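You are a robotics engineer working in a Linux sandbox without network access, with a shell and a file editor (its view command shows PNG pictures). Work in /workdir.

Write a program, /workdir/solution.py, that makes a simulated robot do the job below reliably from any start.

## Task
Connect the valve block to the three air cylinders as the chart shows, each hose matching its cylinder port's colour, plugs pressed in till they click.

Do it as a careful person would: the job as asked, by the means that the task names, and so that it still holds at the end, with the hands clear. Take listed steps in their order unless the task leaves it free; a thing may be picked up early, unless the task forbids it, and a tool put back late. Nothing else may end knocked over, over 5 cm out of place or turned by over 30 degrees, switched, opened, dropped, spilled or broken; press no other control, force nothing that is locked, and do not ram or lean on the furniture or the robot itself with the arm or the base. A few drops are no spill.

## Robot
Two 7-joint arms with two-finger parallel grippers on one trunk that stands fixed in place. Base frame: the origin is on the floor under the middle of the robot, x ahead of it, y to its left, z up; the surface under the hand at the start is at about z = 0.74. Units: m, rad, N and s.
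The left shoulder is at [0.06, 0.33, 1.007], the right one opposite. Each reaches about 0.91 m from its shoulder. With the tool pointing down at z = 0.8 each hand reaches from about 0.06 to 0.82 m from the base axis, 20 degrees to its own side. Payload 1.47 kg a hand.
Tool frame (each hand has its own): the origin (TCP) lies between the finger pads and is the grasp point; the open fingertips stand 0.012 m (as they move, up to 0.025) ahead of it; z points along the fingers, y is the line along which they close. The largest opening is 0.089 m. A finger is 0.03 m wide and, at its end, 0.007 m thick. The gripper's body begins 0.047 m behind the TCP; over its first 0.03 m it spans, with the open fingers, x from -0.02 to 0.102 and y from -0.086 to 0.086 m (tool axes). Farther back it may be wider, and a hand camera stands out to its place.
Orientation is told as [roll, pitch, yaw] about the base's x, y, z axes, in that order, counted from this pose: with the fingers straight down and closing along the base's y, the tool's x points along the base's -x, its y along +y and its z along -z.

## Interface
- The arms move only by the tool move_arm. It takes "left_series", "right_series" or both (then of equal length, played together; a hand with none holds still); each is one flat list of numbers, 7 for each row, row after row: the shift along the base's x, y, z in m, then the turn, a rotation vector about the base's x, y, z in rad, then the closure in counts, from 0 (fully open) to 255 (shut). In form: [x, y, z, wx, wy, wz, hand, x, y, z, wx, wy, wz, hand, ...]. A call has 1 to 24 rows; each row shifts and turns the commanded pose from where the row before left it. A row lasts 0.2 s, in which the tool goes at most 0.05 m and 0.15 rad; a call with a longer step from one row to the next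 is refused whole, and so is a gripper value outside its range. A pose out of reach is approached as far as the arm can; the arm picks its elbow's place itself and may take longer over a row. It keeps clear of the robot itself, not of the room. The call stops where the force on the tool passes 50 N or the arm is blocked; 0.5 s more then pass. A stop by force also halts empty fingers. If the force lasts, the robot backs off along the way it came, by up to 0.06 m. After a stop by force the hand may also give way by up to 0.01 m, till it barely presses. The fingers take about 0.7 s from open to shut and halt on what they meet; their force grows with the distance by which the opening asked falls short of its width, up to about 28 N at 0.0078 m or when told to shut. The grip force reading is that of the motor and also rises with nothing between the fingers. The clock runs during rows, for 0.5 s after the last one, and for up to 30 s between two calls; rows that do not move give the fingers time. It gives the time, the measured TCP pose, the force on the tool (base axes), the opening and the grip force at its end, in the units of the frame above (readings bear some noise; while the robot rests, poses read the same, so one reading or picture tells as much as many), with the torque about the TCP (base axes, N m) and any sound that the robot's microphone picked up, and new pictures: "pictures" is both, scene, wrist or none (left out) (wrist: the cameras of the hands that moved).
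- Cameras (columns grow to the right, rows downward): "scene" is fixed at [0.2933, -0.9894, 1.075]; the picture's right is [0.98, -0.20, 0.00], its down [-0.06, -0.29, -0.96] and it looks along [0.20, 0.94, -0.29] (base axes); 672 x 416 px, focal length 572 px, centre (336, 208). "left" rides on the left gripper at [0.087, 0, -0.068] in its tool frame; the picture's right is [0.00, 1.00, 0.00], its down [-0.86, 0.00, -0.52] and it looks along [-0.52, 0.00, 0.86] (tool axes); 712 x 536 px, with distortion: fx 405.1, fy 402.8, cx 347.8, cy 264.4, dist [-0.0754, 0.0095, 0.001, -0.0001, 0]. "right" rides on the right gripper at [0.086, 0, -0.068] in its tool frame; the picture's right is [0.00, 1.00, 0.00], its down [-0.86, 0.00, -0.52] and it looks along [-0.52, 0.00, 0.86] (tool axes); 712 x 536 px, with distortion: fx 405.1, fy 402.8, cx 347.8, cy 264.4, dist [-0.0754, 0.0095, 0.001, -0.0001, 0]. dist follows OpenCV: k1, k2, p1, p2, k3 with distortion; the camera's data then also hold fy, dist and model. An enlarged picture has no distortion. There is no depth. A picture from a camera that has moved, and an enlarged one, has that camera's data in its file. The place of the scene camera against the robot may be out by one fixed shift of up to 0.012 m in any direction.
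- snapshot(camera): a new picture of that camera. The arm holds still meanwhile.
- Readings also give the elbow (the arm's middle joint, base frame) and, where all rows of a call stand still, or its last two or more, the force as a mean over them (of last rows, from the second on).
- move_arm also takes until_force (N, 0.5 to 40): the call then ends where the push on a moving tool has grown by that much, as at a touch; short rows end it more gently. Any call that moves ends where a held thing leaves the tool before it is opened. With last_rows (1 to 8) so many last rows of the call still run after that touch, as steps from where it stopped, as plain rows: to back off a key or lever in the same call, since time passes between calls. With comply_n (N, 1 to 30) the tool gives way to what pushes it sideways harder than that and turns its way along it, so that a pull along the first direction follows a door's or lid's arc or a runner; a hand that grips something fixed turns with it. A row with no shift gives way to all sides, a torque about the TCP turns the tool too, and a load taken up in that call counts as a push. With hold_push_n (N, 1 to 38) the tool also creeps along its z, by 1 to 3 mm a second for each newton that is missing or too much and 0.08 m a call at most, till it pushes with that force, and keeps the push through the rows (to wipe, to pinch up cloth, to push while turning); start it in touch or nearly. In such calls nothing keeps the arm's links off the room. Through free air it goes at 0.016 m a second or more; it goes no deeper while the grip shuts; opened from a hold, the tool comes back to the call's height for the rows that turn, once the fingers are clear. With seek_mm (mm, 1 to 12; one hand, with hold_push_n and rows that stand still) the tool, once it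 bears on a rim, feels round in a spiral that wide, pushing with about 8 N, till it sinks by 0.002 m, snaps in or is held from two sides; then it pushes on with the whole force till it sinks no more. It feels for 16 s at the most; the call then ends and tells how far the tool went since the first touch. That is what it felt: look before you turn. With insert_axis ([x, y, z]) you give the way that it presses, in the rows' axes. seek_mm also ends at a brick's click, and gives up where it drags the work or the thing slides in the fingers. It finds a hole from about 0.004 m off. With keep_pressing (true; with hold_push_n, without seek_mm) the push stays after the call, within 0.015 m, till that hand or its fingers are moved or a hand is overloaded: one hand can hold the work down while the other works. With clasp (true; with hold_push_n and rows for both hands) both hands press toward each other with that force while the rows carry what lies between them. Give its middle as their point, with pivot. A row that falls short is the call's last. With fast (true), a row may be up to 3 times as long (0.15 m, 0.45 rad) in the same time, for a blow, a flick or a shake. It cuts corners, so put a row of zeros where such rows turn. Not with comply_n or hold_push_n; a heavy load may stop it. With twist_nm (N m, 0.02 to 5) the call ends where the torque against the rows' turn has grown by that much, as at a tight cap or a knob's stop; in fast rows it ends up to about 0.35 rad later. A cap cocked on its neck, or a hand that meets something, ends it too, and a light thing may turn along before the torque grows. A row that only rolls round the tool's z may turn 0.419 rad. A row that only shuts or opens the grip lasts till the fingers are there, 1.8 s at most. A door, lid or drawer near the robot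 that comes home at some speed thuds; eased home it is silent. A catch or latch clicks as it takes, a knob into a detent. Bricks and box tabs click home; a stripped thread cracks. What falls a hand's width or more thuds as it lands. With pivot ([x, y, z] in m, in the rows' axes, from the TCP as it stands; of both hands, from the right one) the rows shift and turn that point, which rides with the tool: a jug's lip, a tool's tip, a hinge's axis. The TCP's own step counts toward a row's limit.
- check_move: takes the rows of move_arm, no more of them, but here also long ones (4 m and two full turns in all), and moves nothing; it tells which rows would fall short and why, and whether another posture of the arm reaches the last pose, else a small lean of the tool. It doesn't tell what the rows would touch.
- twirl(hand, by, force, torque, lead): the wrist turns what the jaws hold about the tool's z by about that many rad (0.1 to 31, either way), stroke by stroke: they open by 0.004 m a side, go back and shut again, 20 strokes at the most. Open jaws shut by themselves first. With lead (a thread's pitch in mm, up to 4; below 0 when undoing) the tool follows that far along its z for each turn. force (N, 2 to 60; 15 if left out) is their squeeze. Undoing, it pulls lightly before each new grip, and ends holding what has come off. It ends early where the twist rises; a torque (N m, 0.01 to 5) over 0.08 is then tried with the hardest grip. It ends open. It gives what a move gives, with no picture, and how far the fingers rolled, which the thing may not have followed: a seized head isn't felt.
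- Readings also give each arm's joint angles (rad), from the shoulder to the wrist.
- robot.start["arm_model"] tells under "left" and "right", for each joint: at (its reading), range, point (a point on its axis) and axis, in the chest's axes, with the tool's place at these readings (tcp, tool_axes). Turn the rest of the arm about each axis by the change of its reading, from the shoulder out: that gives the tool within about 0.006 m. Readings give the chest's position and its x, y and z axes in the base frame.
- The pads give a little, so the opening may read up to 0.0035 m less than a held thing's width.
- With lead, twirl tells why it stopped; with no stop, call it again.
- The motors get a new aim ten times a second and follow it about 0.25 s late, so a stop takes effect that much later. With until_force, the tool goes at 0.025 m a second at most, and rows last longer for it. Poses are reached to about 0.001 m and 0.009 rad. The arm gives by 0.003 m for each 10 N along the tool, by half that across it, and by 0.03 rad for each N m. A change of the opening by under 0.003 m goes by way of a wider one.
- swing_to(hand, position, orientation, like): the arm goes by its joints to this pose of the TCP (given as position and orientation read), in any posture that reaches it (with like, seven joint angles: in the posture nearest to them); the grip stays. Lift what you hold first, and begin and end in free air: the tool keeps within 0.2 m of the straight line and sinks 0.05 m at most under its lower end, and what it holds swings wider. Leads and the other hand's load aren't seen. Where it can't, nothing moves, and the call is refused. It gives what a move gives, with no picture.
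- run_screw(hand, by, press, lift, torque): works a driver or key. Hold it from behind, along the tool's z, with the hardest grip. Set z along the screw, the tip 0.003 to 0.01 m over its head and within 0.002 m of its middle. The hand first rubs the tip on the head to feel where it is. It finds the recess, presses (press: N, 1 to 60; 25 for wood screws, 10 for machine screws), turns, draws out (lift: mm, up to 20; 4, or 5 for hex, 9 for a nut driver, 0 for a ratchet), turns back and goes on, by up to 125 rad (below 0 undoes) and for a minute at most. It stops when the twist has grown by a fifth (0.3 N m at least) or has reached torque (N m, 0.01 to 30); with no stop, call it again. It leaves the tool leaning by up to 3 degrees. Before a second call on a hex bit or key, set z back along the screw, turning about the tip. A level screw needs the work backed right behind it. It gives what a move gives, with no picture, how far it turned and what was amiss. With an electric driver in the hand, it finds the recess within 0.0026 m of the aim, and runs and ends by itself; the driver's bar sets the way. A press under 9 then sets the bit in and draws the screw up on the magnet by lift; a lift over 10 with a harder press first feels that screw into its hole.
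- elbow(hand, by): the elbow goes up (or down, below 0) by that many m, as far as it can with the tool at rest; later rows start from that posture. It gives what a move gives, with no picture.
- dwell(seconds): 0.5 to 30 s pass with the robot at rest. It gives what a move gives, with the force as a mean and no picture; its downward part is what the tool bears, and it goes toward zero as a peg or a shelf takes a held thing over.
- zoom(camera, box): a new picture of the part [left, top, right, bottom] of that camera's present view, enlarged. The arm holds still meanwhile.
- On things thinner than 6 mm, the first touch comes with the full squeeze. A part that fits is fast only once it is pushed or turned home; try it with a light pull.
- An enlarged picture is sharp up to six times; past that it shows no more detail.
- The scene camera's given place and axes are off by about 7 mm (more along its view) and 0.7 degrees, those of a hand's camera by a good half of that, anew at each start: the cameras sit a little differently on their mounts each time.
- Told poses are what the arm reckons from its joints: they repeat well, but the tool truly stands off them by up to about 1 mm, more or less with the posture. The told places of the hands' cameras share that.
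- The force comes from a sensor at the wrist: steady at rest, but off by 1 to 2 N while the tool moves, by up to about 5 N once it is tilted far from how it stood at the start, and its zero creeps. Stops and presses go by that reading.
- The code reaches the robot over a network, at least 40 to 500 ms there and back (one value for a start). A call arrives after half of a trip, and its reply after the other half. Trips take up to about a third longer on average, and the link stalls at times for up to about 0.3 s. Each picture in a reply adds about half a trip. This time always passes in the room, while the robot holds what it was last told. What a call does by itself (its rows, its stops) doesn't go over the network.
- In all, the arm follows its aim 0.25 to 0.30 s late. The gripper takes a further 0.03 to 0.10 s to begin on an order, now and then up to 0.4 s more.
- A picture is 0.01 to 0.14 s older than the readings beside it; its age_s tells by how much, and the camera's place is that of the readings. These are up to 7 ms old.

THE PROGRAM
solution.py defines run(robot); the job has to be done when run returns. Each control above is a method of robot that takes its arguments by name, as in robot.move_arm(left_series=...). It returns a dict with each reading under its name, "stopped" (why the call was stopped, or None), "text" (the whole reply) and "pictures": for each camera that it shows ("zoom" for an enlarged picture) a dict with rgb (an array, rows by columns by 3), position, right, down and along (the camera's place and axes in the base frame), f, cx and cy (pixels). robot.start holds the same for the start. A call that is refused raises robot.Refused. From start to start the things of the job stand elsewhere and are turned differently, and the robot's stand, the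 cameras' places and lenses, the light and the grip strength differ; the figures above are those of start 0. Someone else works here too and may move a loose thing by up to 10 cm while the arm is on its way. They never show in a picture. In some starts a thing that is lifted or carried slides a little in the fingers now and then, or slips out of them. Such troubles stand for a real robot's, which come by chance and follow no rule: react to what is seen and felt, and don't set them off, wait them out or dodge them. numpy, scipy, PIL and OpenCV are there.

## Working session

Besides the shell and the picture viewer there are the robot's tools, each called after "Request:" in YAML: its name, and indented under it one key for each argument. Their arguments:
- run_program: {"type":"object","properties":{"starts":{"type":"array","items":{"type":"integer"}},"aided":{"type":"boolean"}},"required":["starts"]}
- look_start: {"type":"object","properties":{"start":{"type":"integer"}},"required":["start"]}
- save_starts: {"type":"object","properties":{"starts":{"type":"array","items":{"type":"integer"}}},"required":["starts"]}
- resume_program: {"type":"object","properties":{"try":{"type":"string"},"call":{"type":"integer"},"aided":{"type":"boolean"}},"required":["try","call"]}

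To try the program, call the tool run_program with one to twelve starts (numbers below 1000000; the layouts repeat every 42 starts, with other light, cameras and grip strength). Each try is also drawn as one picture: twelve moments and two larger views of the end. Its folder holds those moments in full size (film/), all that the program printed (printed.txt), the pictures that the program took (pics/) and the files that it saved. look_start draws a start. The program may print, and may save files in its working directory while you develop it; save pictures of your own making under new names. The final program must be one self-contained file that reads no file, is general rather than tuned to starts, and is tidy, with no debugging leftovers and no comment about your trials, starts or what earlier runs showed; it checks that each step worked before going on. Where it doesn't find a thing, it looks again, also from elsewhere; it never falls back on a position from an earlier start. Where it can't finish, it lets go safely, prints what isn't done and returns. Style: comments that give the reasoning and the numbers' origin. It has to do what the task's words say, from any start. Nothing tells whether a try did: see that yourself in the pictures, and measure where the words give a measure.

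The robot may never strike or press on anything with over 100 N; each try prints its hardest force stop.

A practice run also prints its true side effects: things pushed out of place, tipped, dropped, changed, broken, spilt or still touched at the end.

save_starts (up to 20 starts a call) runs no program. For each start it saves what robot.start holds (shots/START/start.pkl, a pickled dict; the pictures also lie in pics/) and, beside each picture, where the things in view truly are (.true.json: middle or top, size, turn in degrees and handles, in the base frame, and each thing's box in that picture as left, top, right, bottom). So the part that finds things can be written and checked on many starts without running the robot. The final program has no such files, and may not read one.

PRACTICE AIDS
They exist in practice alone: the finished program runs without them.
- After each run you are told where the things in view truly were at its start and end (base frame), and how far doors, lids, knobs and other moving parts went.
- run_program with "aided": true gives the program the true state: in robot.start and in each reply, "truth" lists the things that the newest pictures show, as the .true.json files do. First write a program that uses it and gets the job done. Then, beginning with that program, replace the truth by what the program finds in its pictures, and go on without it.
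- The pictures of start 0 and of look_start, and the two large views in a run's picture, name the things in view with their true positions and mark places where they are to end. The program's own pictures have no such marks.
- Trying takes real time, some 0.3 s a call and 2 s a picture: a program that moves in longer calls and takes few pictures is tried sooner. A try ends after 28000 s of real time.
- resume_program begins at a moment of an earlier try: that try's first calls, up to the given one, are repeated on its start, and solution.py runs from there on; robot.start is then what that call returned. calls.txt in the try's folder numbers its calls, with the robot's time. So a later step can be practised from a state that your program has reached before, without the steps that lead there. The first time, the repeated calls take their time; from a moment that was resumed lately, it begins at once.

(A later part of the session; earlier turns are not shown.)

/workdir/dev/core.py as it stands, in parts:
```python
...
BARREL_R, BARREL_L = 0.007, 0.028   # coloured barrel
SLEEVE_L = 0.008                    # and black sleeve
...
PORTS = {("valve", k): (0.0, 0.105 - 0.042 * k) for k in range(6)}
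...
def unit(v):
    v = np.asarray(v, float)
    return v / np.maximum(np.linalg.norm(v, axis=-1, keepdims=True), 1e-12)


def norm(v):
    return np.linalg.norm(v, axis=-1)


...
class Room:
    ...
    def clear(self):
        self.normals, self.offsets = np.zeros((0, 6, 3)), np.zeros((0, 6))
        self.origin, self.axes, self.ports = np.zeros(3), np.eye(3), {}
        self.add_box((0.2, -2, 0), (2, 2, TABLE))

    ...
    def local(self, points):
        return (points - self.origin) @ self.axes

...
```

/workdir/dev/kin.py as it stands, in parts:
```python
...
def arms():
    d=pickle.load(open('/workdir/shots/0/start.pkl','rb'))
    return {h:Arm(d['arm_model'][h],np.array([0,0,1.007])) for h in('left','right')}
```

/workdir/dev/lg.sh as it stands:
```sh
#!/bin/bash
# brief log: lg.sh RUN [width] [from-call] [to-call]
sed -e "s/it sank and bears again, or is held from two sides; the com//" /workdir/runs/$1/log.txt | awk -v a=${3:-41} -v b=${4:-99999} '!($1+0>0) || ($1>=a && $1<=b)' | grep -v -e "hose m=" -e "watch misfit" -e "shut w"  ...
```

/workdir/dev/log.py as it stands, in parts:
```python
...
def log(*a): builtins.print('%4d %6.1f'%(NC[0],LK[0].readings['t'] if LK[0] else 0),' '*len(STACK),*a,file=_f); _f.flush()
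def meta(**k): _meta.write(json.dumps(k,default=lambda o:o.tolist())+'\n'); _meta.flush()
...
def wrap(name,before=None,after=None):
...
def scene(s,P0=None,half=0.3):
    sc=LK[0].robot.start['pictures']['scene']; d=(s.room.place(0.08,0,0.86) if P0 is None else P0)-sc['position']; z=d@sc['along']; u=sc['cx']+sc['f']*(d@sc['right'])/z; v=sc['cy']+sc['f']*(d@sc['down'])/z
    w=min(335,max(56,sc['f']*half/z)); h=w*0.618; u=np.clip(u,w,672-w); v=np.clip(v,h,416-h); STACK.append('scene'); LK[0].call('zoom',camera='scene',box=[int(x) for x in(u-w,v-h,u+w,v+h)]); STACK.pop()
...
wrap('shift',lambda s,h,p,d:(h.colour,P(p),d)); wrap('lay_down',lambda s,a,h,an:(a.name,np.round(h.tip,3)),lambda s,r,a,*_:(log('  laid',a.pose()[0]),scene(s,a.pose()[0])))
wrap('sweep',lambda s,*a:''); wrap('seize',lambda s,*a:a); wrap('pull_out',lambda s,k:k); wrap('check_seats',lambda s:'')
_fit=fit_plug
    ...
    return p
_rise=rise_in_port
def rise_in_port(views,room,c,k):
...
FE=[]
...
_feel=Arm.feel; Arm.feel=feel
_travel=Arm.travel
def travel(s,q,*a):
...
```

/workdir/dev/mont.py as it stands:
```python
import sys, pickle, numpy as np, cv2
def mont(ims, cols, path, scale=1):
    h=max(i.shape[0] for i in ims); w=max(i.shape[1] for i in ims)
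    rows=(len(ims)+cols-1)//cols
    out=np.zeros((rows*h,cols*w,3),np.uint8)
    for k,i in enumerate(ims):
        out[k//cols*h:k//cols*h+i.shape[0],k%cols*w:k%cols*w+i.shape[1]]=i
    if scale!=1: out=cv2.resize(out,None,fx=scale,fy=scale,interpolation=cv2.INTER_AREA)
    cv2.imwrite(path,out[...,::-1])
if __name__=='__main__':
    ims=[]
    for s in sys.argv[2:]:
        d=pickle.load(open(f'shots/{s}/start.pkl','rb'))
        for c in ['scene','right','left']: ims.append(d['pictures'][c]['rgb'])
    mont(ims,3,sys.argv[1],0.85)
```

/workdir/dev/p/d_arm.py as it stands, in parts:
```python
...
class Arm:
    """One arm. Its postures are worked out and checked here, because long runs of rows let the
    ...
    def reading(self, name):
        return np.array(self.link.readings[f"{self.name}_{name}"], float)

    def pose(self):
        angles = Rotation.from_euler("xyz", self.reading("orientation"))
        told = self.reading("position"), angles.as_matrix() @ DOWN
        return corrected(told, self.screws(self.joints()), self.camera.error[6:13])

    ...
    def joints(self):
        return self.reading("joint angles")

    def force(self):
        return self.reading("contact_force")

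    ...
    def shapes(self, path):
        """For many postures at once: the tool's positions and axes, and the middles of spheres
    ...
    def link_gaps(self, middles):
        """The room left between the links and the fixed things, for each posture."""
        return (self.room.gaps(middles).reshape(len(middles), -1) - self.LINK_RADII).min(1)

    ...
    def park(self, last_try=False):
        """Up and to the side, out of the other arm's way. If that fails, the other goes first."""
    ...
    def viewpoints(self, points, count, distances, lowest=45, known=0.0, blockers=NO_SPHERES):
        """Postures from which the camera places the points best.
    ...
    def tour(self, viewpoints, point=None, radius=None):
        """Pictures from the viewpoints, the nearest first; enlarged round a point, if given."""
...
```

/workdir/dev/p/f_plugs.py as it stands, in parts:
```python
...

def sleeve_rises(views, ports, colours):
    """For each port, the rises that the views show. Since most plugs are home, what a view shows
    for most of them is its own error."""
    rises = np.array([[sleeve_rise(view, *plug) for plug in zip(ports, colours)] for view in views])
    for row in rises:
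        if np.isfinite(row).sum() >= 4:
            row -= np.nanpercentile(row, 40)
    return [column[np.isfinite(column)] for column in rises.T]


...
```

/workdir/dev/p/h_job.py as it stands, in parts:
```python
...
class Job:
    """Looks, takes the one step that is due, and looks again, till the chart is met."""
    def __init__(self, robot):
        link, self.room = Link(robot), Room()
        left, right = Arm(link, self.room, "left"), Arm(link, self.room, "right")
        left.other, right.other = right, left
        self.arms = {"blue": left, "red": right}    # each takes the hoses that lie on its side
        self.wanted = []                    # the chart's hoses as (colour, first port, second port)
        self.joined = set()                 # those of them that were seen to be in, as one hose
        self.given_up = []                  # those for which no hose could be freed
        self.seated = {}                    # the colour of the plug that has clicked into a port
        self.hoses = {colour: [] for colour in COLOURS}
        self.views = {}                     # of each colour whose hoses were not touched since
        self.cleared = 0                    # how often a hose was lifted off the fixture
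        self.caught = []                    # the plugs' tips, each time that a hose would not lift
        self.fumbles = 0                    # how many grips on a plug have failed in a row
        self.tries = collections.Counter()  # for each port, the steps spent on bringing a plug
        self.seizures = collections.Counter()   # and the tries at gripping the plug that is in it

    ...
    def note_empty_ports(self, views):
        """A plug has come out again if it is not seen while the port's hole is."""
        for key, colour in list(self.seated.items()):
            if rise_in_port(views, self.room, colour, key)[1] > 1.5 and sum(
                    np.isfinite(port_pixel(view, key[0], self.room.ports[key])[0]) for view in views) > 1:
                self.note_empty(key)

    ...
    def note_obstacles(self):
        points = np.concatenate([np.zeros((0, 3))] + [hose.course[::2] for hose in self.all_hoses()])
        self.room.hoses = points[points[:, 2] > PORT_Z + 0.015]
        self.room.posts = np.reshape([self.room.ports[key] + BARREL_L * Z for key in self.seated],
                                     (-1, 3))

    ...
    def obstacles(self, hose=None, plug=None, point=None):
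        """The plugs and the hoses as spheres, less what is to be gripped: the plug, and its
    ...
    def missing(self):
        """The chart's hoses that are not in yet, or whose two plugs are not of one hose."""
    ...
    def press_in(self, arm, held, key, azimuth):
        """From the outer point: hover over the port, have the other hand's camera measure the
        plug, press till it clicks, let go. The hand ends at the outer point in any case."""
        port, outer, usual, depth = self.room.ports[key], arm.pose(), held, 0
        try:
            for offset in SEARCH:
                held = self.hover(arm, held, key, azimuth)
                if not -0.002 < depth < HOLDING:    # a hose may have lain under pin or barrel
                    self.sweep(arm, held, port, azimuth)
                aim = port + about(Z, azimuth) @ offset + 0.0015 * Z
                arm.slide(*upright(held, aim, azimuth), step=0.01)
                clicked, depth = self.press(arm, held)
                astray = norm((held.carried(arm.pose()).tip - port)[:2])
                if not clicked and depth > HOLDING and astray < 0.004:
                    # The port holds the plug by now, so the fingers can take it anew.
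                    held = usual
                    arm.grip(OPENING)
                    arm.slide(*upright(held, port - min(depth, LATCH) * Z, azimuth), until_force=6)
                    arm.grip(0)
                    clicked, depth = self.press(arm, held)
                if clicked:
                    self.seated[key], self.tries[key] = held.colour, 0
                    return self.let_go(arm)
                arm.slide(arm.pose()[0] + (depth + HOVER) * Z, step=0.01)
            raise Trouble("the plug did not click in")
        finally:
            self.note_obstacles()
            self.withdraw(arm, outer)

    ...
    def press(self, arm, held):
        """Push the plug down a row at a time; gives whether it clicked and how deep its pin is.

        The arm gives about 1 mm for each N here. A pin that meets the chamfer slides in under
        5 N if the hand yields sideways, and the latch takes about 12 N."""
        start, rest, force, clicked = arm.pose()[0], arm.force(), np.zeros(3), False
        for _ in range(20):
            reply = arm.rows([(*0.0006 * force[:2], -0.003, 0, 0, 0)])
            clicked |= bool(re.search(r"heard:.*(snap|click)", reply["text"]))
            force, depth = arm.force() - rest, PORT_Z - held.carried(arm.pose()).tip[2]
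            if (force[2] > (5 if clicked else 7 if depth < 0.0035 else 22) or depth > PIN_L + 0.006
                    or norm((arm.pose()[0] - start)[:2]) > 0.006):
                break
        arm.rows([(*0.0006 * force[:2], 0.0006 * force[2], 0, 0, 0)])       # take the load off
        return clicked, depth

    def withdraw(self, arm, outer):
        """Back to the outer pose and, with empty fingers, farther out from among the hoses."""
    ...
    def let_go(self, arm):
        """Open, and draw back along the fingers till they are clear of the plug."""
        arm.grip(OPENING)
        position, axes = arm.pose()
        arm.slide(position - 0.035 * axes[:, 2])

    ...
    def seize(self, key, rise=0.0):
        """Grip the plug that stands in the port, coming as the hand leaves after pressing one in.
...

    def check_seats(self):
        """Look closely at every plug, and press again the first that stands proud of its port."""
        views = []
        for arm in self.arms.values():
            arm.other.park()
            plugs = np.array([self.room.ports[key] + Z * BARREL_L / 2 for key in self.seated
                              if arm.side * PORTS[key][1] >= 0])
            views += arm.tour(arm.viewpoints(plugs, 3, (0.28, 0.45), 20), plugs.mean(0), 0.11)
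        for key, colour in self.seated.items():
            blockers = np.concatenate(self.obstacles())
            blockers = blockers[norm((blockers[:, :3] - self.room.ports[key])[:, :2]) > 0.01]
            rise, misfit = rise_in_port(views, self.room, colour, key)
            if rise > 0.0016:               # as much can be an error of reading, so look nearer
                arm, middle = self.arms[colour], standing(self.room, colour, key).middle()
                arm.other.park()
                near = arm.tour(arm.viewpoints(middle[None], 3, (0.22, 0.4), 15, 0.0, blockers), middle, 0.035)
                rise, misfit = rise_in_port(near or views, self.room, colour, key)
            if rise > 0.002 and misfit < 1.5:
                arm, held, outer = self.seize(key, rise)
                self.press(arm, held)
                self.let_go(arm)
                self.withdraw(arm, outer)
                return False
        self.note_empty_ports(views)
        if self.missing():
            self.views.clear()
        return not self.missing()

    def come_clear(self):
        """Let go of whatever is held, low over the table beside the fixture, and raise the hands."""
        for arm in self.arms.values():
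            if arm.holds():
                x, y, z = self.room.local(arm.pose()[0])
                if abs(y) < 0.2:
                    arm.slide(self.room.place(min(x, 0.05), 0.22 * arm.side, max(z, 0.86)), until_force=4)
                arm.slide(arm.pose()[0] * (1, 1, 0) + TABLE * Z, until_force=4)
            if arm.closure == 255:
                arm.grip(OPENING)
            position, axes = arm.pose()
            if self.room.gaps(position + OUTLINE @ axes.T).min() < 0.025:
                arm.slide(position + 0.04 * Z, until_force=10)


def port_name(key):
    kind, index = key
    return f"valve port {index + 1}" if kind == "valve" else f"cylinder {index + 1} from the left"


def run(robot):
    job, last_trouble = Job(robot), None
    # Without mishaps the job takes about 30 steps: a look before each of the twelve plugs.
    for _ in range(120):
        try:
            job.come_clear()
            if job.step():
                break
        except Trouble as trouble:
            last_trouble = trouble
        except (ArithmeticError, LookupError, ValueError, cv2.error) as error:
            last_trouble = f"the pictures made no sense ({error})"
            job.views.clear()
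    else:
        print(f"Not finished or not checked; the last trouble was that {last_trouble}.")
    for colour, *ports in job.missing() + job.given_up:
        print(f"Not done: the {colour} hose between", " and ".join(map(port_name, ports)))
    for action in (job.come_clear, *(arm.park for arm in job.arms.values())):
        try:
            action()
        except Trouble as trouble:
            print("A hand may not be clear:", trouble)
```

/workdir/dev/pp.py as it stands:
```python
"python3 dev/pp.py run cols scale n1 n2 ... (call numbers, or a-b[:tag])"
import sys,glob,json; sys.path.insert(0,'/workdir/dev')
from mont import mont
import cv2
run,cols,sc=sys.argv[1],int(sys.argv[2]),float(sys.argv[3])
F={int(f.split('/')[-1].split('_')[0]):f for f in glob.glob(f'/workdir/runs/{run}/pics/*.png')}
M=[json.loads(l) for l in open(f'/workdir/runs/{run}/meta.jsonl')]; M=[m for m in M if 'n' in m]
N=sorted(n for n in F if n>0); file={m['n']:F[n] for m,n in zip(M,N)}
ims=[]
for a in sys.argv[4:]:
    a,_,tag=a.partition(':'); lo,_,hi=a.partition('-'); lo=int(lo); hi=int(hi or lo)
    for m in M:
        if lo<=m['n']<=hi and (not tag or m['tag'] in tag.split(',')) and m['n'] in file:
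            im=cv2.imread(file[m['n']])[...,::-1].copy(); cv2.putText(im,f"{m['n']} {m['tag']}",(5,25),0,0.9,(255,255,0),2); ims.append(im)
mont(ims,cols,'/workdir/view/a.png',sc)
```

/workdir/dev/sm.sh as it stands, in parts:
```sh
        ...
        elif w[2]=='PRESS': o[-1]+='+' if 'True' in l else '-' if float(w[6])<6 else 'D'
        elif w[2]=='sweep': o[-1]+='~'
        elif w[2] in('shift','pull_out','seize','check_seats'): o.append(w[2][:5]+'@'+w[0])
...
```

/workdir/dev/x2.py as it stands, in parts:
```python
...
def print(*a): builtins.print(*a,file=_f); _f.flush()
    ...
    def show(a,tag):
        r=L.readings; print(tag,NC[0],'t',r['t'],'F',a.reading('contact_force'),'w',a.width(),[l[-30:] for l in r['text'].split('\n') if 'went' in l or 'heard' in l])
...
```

```bash
cd /workdir/dev; python3 - <<'E'
def sub(f,a,b):
    s=open(f).read(); assert s.count(a)==1,(f,a,s.count(a)); open(f,'w').write(s.replace(a,b))
def between(f,a,b,new):
    s=open(f).read(); i=s.index(a); j=s.index(b,i); open(f,'w').write(s[:i]+new+s[j:])
A='p/d_arm.py'; J='p/h_job.py'; F='p/f_plugs.py'; L='log.py'
between(J,"    def check_seats(self","    def come_clear",'''    def side_views(self, arm, keys, count):
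        """Enlarged pictures of the plugs in these ports, from where their heights show best."""
        sleeves = np.array([self.room.ports[key] + (BARREL_L + SLEEVE_L / 2) * Z for key in keys])
        blockers = np.concatenate(self.obstacles())
        blockers = blockers[norm((blockers[:, None, :3] - sleeves)[..., :2]).min(1) > 0.01]
        arm.other.park()
        stops = arm.viewpoints(sleeves, count, (0.26, 0.45), 18, np.diag([1e3, 1e3, 0]), blockers)
        return arm.tour(stops, sleeves.mean(0), 0.11)

    def check_seats(self):
        """Look closely at every plug, and press again one that stands proud of its port: a tug at
        its hose can draw it up by 3 mm. The heights are read to about 0.5 mm."""
        views, keys = [], list(self.seated)
        plugs = [(self.room.ports[key], self.seated[key]) for key in keys]
        for arm in self.arms.values():
            views += self.side_views(arm, sorted(keys, key=lambda key: -arm.side * PORTS[key][1])[:7], 3)
        for index, key in enumerate(keys):
            rises = sleeve_rises(views, plugs)[index]
            if not len(rises) or np.median(rises) > 0.0015:
                views += self.side_views(self.arms["blue" if PORTS[key][1] >= 0 else "red"], [key], 2)
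        self.note_empty_ports(views)
        self.proud = {key: np.median(rises) for key, rises in zip(keys, sleeve_rises(views, plugs))
                      if key in self.seated and len(rises) and np.median(rises) > 0.0015}
        if self.missing():
            self.views.clear()
            return False
        for key, rise in self.proud.items():
            if self.seizures[key] < (3 if rise < 0.003 else 8):
                arm, held, outer = self.seize(key, rise)
                self.press(arm, held)
                self.let_go(arm)
                self.withdraw(arm, outer)
                return False
        return True

''')
sub(F,"def sleeve_rises(views, ports, colours):\n    \"\"\"For each port, the rises that the views show. Since most plugs are home, what a view shows\n    for most of them is its own error.\"\"\"","def sleeve_rises(views, plugs):\n    \"\"\"For each plug (port, colour), the rises that the views show. Since most plugs are home,\n    what a view shows for most of them is its own error.\"\"\"")
sub(F,"for plug in zip(ports, colours)] for view in views])","for plug in plugs] for view in views])")
sub(F,"    for row in rises:\n","    rises = rises.reshape(len(views), len(plugs))\n    for row in rises:\n")
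sub(J,"        self.hoses = {colour: [] for","        self.proud = {}                     # how far a plug was last seen to be short of home\n        self.hoses = {colour: [] for")
sub(J,"self.seated[key], self.tries[key] = held.colour, 0","self.seated[key], self.tries[key], self.seizures[key] = held.colour, 0, 0")
sub(J,"5 N if the hand yields sideways, and the latch takes about 12 N.","5 N if the hand yields sideways, the latch takes about 12 N, and 15 N bring the plug home.")
sub(J,"(5 if clicked else","(15 if clicked else")
sub(J,"""f"cylinder {index + 1} from the left\"""","""f"{kind} port {index + 1} from the left\"""")
sub(J,"""    for action in (job.come_clear""","""    for key, rise in job.proud.items():
        print(f"The plug in {port_name(key)} may stand {1000 * rise:.0f} mm short of home.")
    for action in (job.come_clear""")
between(L,"_rise=rise_in_port","_travel=Arm.travel",'''_sr=sleeve_rises
def sleeve_rises(views,plugs):
    r=_sr(views,plugs); s=' '.join('%.1f/%d'%(np.median(x)*1e3,len(x)) if len(x) else '-' for x in r)
    if s!=SR[0]: log('  sleeves',s); SR[0]=s
    return r
SR=['']; FE=[]
_slide=Arm.slide
def feel(s,q,limit):
    F0=s.force(); q0=s.joints(); G=[]
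    def slide(s,*a,**k):
        r=_slide(s,*a,**k); G.append(s.link_gaps(s.shapes(s.joints())[2])[0]); return r
    Arm.slide=slide
    try: r=_feel(s,q,limit)
    finally: Arm.slide=_slide
    FE.append('%d/%.0f/%.0f'%(len(G),min(G)*1e3,norm(s.force()-F0)))
    if min(G)<0.008: log('  NEAR %.3f'%min(G),np.round(q0,2),np.round(q,2))
    return r
_feel=Arm.feel; Arm.feel=feel
_unhook=Arm.unhook
def unhook(s,rest):
    p,ax=s.pose(); F,T=s.force(),s.reading('ft_torque'); log('  UNHOOK?',s.name,np.round(s.room.local(p),2),np.round(F-rest,1)); first=[]
    def slide(s,*a,**k):
        r=_slide(s,*a,**k)
        if not first:
            first.append(1); f,t=F-s.force(),T-s.reading('ft_torque'); log('    pull',np.round(f@ax,1),'misses',np.round(norm(np.cross(s.HOOKS@ax.T,f)-t)/norm(f),3))
        return r
    Arm.slide=slide
    try: r=_unhook(s,rest)
    finally: Arm.slide=_slide
    if r: log('    UNHOOKED',np.round(s.room.local(s.pose()[0]),2),np.round(s.pose()[1][:,2],2),np.round(s.force(),1),*FE); FE.clear(); scene(s)
    return r
Arm.unhook=unhook
''')
sub(L,"wrap('sweep'","wrap('side_views',lambda s,a,k,c:k if len(k)==1 else ''); wrap('sweep'")
E
./mk.sh 100; sed -i "s/elif w\[2\]=='sweep'/elif w[2] in('UNHOOKED','NEAR'): o.append(w[2]+'@'+w[0])\n        elif 'blocked' in l: o.append('BLOCKED@'+w[0])\n        elif w[2]=='sweep'/" sm.sh; grep -n "rise_in_port" p/*.py | cut -c1-140; cat > x5.py <<'E'
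def run(robot):
  try:
    job=Job(robot); arm=job.arms[ARM]; p,ax=arm.pose(); job.note_obstacles()
    back=unit(-ax[:,2]*[1,1,0]); outer=p+0.034*Z+0.11*(back+0.4*Z),ax
    job.let_go(arm); job.withdraw(arm,outer); scene(job)
    for k in range(4):
        try: arm.park(); break
        except Trouble as e: log('TROUBLE',e); scene(job)
    scene(job)
  except Exception: log('CRASH',traceback.format_exc())
E
(echo "ARM='blue'"; cat x5.py) > x.py; python3 rs.py 035_start71 541 100 x.py
```

```text
2121 core.py
p/f_plugs.py:122:def rise_in_port(views, room, colour, key):
p/h_job.py:150:            if rise_in_port(views, self.room, colour, key)[1] > 1.5 and sum(
2121 core.py
{('valve', 1): 'red', ('red', 0): 'red', ('valve', 2): 'blue', ('blue', 2): 'blue', ('valve', 5): 'red', ('red', 1): 'red', ('valve', 0): 'blue', ('blue', 1): 'blue'}
```

Request:
resume_program:
  try: "035_start71"
  call: 541

```text
start 71: the program ran to its end; ended at 1307 s after 14 calls; force stops 2, the hardest at 75 N; side effects: none; picture: runs/036_start71/film.png
truly, at the start (base frame, m): blue air hose middle [0.691, 0.189, 0.743]; blue hose plug middle [0.594, 0.223, 0.747], turned -119.0 degrees; blue hose plug middle [0.571, 0.182, 0.747], turned -119.0 degrees; red air hose middle [0.657, -0.209, 0.743]; red hose plug middle [0.548, -0.185, 0.747], turned -76.0 degrees; red hose plug middle [0.559, -0.231, 0.747], turned -76.0 degrees; blue air hose middle [0.535, 0.263, 0.743]; blue hose plug middle [0.418, 0.305, 0.747], turned -107.0 degrees; blue hose plug middle [0.404, 0.26, 0.747], turned -107.0 degrees; blue air hose middle [0.592, 0.407, 0.743]; blue hose plug middle [0.478, 0.465, 0.747], turned -106.0 degrees; blue hose plug middle [0.465, 0.419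, 0.747], turned -106.0 degrees; red air hose middle [0.568, -0.199, 0.746]; red hose plug middle [0.442, -0.222, 0.747], turned -66.0 degrees; red hose plug middle [0.462, -0.265, 0.747], turned -66.0 degrees; red air hose middle [0.513, -0.307, 0.743]
truly, at the end (base frame, m): blue air hose middle [0.572, 0.101, 0.852]; blue hose plug middle [0.478, 0.1, 0.787], turned -100.0 degrees; blue hose plug middle [0.57, -0.004, 0.788], turned -131.0 degrees; red air hose middle [0.598, -0.042, 0.874]; red hose plug middle [0.478, -0.11, 0.787], turned -78.0 degrees; red hose plug middle [0.65, -0.005, 0.788], turned -43.0 degrees; blue air hose middle [0.57, -0.034, 0.81]; blue hose plug middle [0.57, -0.1, 0.787], turned 88.0 degrees; blue hose plug middle [0.478, 0.016, 0.787], turned -81.0 degrees; blue air hose middle [0.593, 0.408, 0.743]; blue hose plug middle [0.478, 0.465, 0.747], turned -106.0 degrees; blue hose plug middle [0.465, 0.419, 0.747], turned -106.0 degrees; red air hose middle [0.564, 0.142, 0.862]; red hose plug middle [0.478, 0.058, 0.79], turned -77.0 degrees; red hose plug middle [0.65, 0.09, 0.79], turned -34.0 degrees; red air hose middle [0.514, -0.309, 0.743]
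```

```bash
cd /workdir/dev; cut -c1-260 /workdir/runs/036_start71/log.txt | sed -e 's/; the commanded.*got//' | tail -22; tail -16 /workdir/runs/036_start71/calls.txt; python3 pp.py 036_start71 3 0.62 0-2000:scene
```

```text
 541 1279.6   furnish [0.4782643465616711, -0.005281409742677578, -0.000547986991273832] [0.2857 0.2073 0.743 ]
 541 1279.6   [('red', ('valve', 1), ('red', 0)), ('blue', ('valve', 2), ('blue', 2)), ('red', ('valve', 5), ('red', 1)), ('blue', ('valve', 0), ('blue', 1)), ('red', ('red', 2), ('valve', 4)), ('blue', ('blue', 0), ('valve', 3))]
 542 1279.6   let_go 
 545 1285.0   STOP move_arm stopped in row 3 (left hand): the force on the tool changed by as much as was asked [] [-1.5, -2.7, -1.1]
 545 1285.0     UNHOOK? left [0.07 0.07 0.85] [-1.  -1.7 -1.4]
 546 1286.1       pull [-0.4  2.   2.9] misses [0.068 0.025 0.12 ]
 551 1303.0       UNHOOKED [ 0.07 -0.16  1.01] [ 0.25 -0.9  -0.35] [-0.8 -0.1  0.7] 1/119/1 1/135/1 1/195/0 1/219/0
540 1278.7 s move_arm
541 1279.6 s move_arm
542 1279.8 s zoom
543 1281.4 s move_arm
544 1282.6 s move_arm
545 1285.0 s move_arm
546 1286.1 s move_arm
547 1290.5 s move_arm
548 1294.9 s move_arm
549 1296.3 s swing_to
550 1299.8 s move_arm
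551 1303.0 s move_arm
552 1303.2 s zoom
553 1303.4 s zoom
554 1306.7 s swing_to
555 1306.9 s zoom
```

View /workdir/view/a.png

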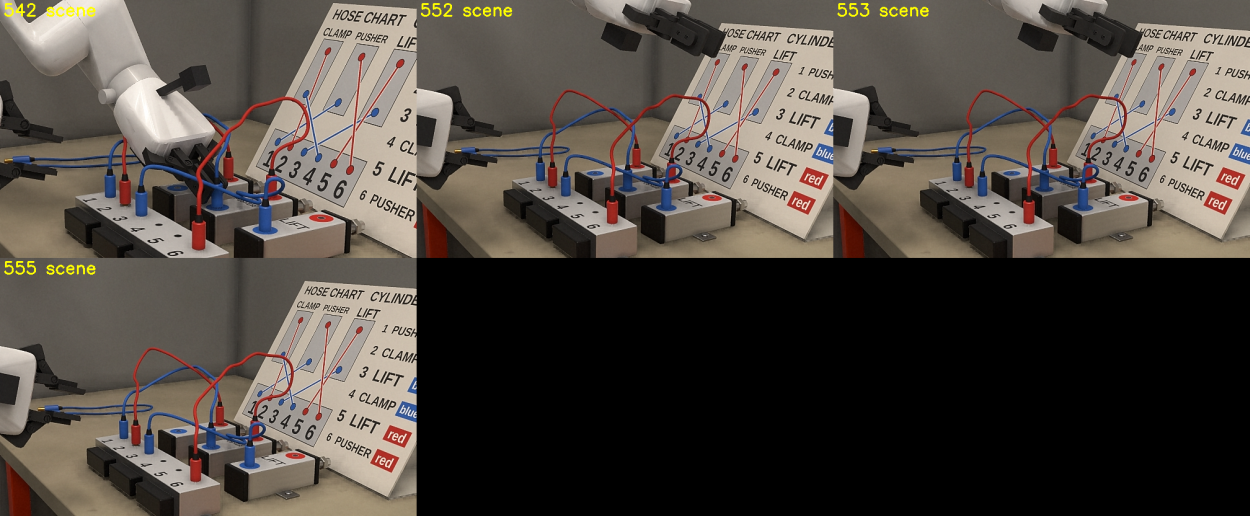

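```bash
cd /workdir/runs; ls 036_start71; cat 036_start71/printed.txt | head; grep -v -E '^[0-9]+ [0-9.]+ s [a-z_]+$' 036_start71/calls.txt | head; python3 - <<'E'
import numpy as np
A=[l.split() for l in open('035_start71/calls.txt')]; B=[l.split() for l in open('036_start71/calls.txt')]
A=[a for a in A if a[0].isdigit()][:541]; B=[b for b in B if b[0].isdigit()][:541]
a=np.array([float(x[1]) for x in A]); b=np.array([float(x[1]) for x in B]); d=np.diff(b)-np.diff(a)
print(len(a),len(b),(b-a)[::40].round(1))
for i in np.flatnonzero(np.abs(d)>0.25): print(A[i+1],B[i+1],round(d[i],1))
E
cd /workdir/dev; ./lg.sh 035_start71 170 465 504
```

```text
calls.txt
film
film.png
log.txt
meta.jsonl
pics
printed.txt
solution.py
541 541 [ 0.   0.   0.   0.   0.   0.   0.   0.   0.   0.   0.   0.   0.4 -5.9]
['451', '1067.5', 's', 'swing_to'] ['451', '1068.0', 's', 'swing_to'] 0.7
['500', '1203.7', 's', 'move_arm'] ['500', '1199.5', 's', 'move_arm'] -3.9
['514', '1232.3', 's', 'swing_to'] ['514', '1227.2', 's', 'swing_to'] -0.6
['516', '1240.0', 's', 'move_arm'] ['516', '1234.3', 's', 'move_arm'] -0.7
['529', '1273.3', 's', 'swing_to'] ['529', '1266.6', 's', 'swing_to'] -0.8
['534', '1280.7', 's', 'move_arm'] ['534', '1273.0', 's', 'move_arm'] -0.8
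 467 1126.0 felt left 50s 0.14/1/0 0.29/1/1 0.16/0/1 1.36/63/0 0.16/1/1 0.30/2/1 0.09/1/0 0.03/2/0
 468 1129.7 STOP move_arm stopped in row 4 (left hand): F changed by as much as was asked [] [-0.9, -0.4, 0.9]
 470 1132.5 laid [0.6231 0.2526 0.8229]
 471 1132.5 TROUBLE the plug has slid too far in the fingers
 471 1132.5 look blue
 474 1144.2 felt left 12s 0.08/1/1
 485 1155.5 free end [(valve, 0)] [([0.11, 0.23, 0.75], [-0.4, 0.9, -0.0])]
 485 1155.5 connect (1, (blue, 1))
 485 1155.5 shift (blue, < [0.591 0.227 0.747] [-0.35 0.94 -0. ] 0.95>, 0.012)
 488 1174.2 felt left 19s 0.07/1/0
 493 1181.0 lay_down (left)
 495 1188.3 STOP move_arm stopped in row 3 (left hand): F changed by as much as was asked [] [2.2, -4.9, -1.9]
 496 1190.2 felt left 9s 0.06/1/1 0.22/51/4
 497 1193.2 STOP move_arm stopped in row 3 (left hand): F changed by as much as was asked [] [-1.4, -0.9, 2.8]
 499 1196.6 look blue
 501 1205.3 felt left 9s 0.04/2/1
```

```bash
cd /workdir/dev; awk '$1>=436 && $1<=467' /workdir/runs/035_start71/log.txt | cut -c1-200; python3 - <<'E'
import json,numpy as np
np.set_printoptions(precision=2,suppress=True,linewidth=200)
for l in open('/workdir/runs/035_start71/meta.jsonl'):
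    m=json.loads(l)
    if 'swing' in m and m.get('call') in(450,451,452,514,529): print(m['call'],m['tag'],m['swing']['hand'],np.array(m['q0'][m['swing']['hand']=='right']),np.array(m['q1']),np.array(m['swing']['position']))
E
sed -n 448,456p /workdir/runs/035_start71/calls.txt | tr '\n' ';'; echo; sed -n 448,456p /workdir/runs/036_start71/calls.txt | tr '\n' ';'; for n in 498 499 500 501 513 514 515 516 528 529 530 533 534 535; do echo $(sed -n ${n}p /workdir/runs/035_start71/calls.txt) "|" $(sed -n ${n}p /workdir/runs/036_start71/calls.txt); done
```

```text
 438 1008.3        shut w 0.014 F [-0.8  0.2  0.6]
 439 1011.1       held [-23.9   0.   43.2] [-0.83 -0.    0.55] w 0.014
 444 1040.4     REFUSED swing_to was refused: it found no way there; nothing moved left [-0.17 -0.35  0.99  2.52  0.96 -0.11  0.39] [ 1.   -0.1  -0.04  2.3   1.72 -0.42 -0.51]
 449 1057.8       felt left 47s 0.01/1/1 0.07/1/0 0.03/1/1 0.09/1/0 1.17/42/0 0.17/0/0 0.03/1/1 0.07/2/0
 449 1057.8     press_in (('blue', 1), -10, array([ 1.1,  0.3,  0.1,  2.5,  1.2, -0.8, -0.4]))
 452 1067.5         watch misfit 1.22 sight [-0.56  0.6  -0.56] 0.35
 452 1067.5        measured d [-5.4 -0.  -4. ] dpitch -10.6 
 454 1076.3     lay_down ('left', array([-0.024,  0.   ,  0.043]))
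 459 1096.2      REFUSED swing_to was refused: it found no way there; nothing moved left [ 2.17 -0.34 -1.22  2.13  2.06 -0.39 -2.6 ] [ 0.81 -0.19 -0.02  2.45  0.98 -0.01 -1.35]
 460 1098.2      REFUSED swing_to was refused: it found no way there; nothing moved left [ 1.51 -0.26 -0.64  2.28  1.56 -0.2  -2.02] [ 0.81 -0.19 -0.02  2.45  0.98 -0.01 -1.35]
 467 1126.0        felt left 50s 0.14/1/0 0.29/1/1 0.16/0/1 1.36/63/0 0.16/1/1 0.30/2/1 0.09/1/0 0.03/2/0
451 measure right [-0.   -0.76  0.    2.29 -0.    1.61  0.  ] [-0.32  0.91  0.17  1.22  0.95  1.69 -1.27] [ 0.65 -0.23  0.91]
514 take_plug left [ 0.69 -0.55  0.08  2.2  -0.63  1.45 -0.07] [ 0.2  -0.03 -0.03  2.02 -0.58  1.29 -0.42] [0.52 0.37 1.01]
529 measure right [-0.   -0.76  0.    2.29  0.    1.61 -0.  ] [ 0.1  -0.71  0.03  2.17 -0.07  1.72  0.09] [ 0.31 -0.32  1.13]
448 1054.2 s move_arm;449 1057.8 s move_arm;450 1063.3 s move_arm;451 1067.5 s swing_to;452 1067.7 s zoom;453 1073.5 s move_arm;454 1076.3 s swing_to;455 1081.7 s move_arm;456 1085.4 s move_arm;
448 1054.0 s move_arm;449 1057.6 s move_arm;450 1063.1 s move_arm;451 1068.0 s swing_to;452 1068.2 s zoom;453 1074.0 s move_arm;454 1076.9 s swing_to;455 1082.3 s move_arm;456 1086.0 s move_arm;498 1194.3 s move_arm | 498 1194.0 s move_arm
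499 1196.6 s move_arm | 499 1196.3 s move_arm
500 1203.7 s move_arm | 500 1199.5 s move_arm
501 1205.3 s swing_to | 501 1200.9 s swing_to
513 1230.0 s swing_to | 513 1225.5 s swing_to
514 1232.3 s swing_to | 514 1227.2 s swing_to
515 1233.7 s swing_to | 515 1228.7 s swing_to
516 1240.0 s move_arm | 516 1234.3 s move_arm
528 1269.8 s move_arm | 528 1263.9 s move_arm
529 1273.3 s swing_to | 529 1266.6 s swing_to
530 1275.9 s swing_to | 530 1269.2 s swing_to
533 1279.0 s move_arm | 533 1272.1 s move_arm
534 1280.7 s move_arm | 534 1273.0 s move_arm
535 1281.7 s move_arm | 535 1274.0 s move_arm
```

```bash
cd /workdir/dev; ./mk.sh 100; wc -l core.py ../solution.py; cat mk.sh sm.sh; free -g; nproc
```

```text
2121 core.py
  2121 core.py
  2266 ../solution.py
  4387 total
#!/bin/bash
# mk.sh [LIMIT]: development build with logging
cd /workdir/dev; cat p/[a-h]_*.py > core.py; (cat core.py; echo; echo "LIMIT=${1:-70}"; cat log.py) > ../solution.py; python3 -m pyflakes core.py 2>/dev/null; python3 -c "import ast;ast.parse(open('/workdir/solution.py').read())"; wc -l core.py
#!/bin/bash
# one-line-per-event summary
python3 - "$@" <<'P'
import sys,re,glob
for run in sys.argv[1:]:
  for f in sorted(glob.glob(f'/workdir/runs/{run}/log.txt')):
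    o=[]
    for l in open(f):
        w=l.split()
        if len(w)<3 or not w[0].isdigit(): continue
        m=re.search(r"press_in \(\('(\w+)', (\d)\), (-?\d+)",l)
        if m: o.append(f"{m[1][0]}{m[2]}:")
        elif w[2]=='PRESS': o[-1]+='+' if 'True' in l else '-' if float(w[6])<6 else 'D'
        elif w[2] in('UNHOOKED','NEAR'): o.append(w[2]+'@'+w[0])
        elif 'blocked' in l: o.append('BLOCKED@'+w[0])
        elif w[2]=='sweep': o[-1]+='~'
        elif w[2] in('shift','pull_out','seize','check_seats'): o.append(w[2][:5]+'@'+w[0])
        elif w[2]=='TROUBLE': o.append('[%s %s]'%(w[0],' '.join(w[3:]).replace('the ','')[:34]))
        elif w[2]=='STOP' and 'heard' in l: o.append('{%s %s}'%(w[0],re.search(r"heard: ([^']*)",l)[1]))
        elif w[2]=='STOP' and 'swing' in l: o.append('{%s swingstop}'%w[0])
        elif w[2] in('END','ENOUGH','CRASH'): o.append(' '.join(w[2:5]))
    print(f.split('/')[-2],' '.join(o))
P
               total        used        free      shared  buff/cache   available
Mem:               3           0           3           0           0           3
Swap:              0           0           0
2
```

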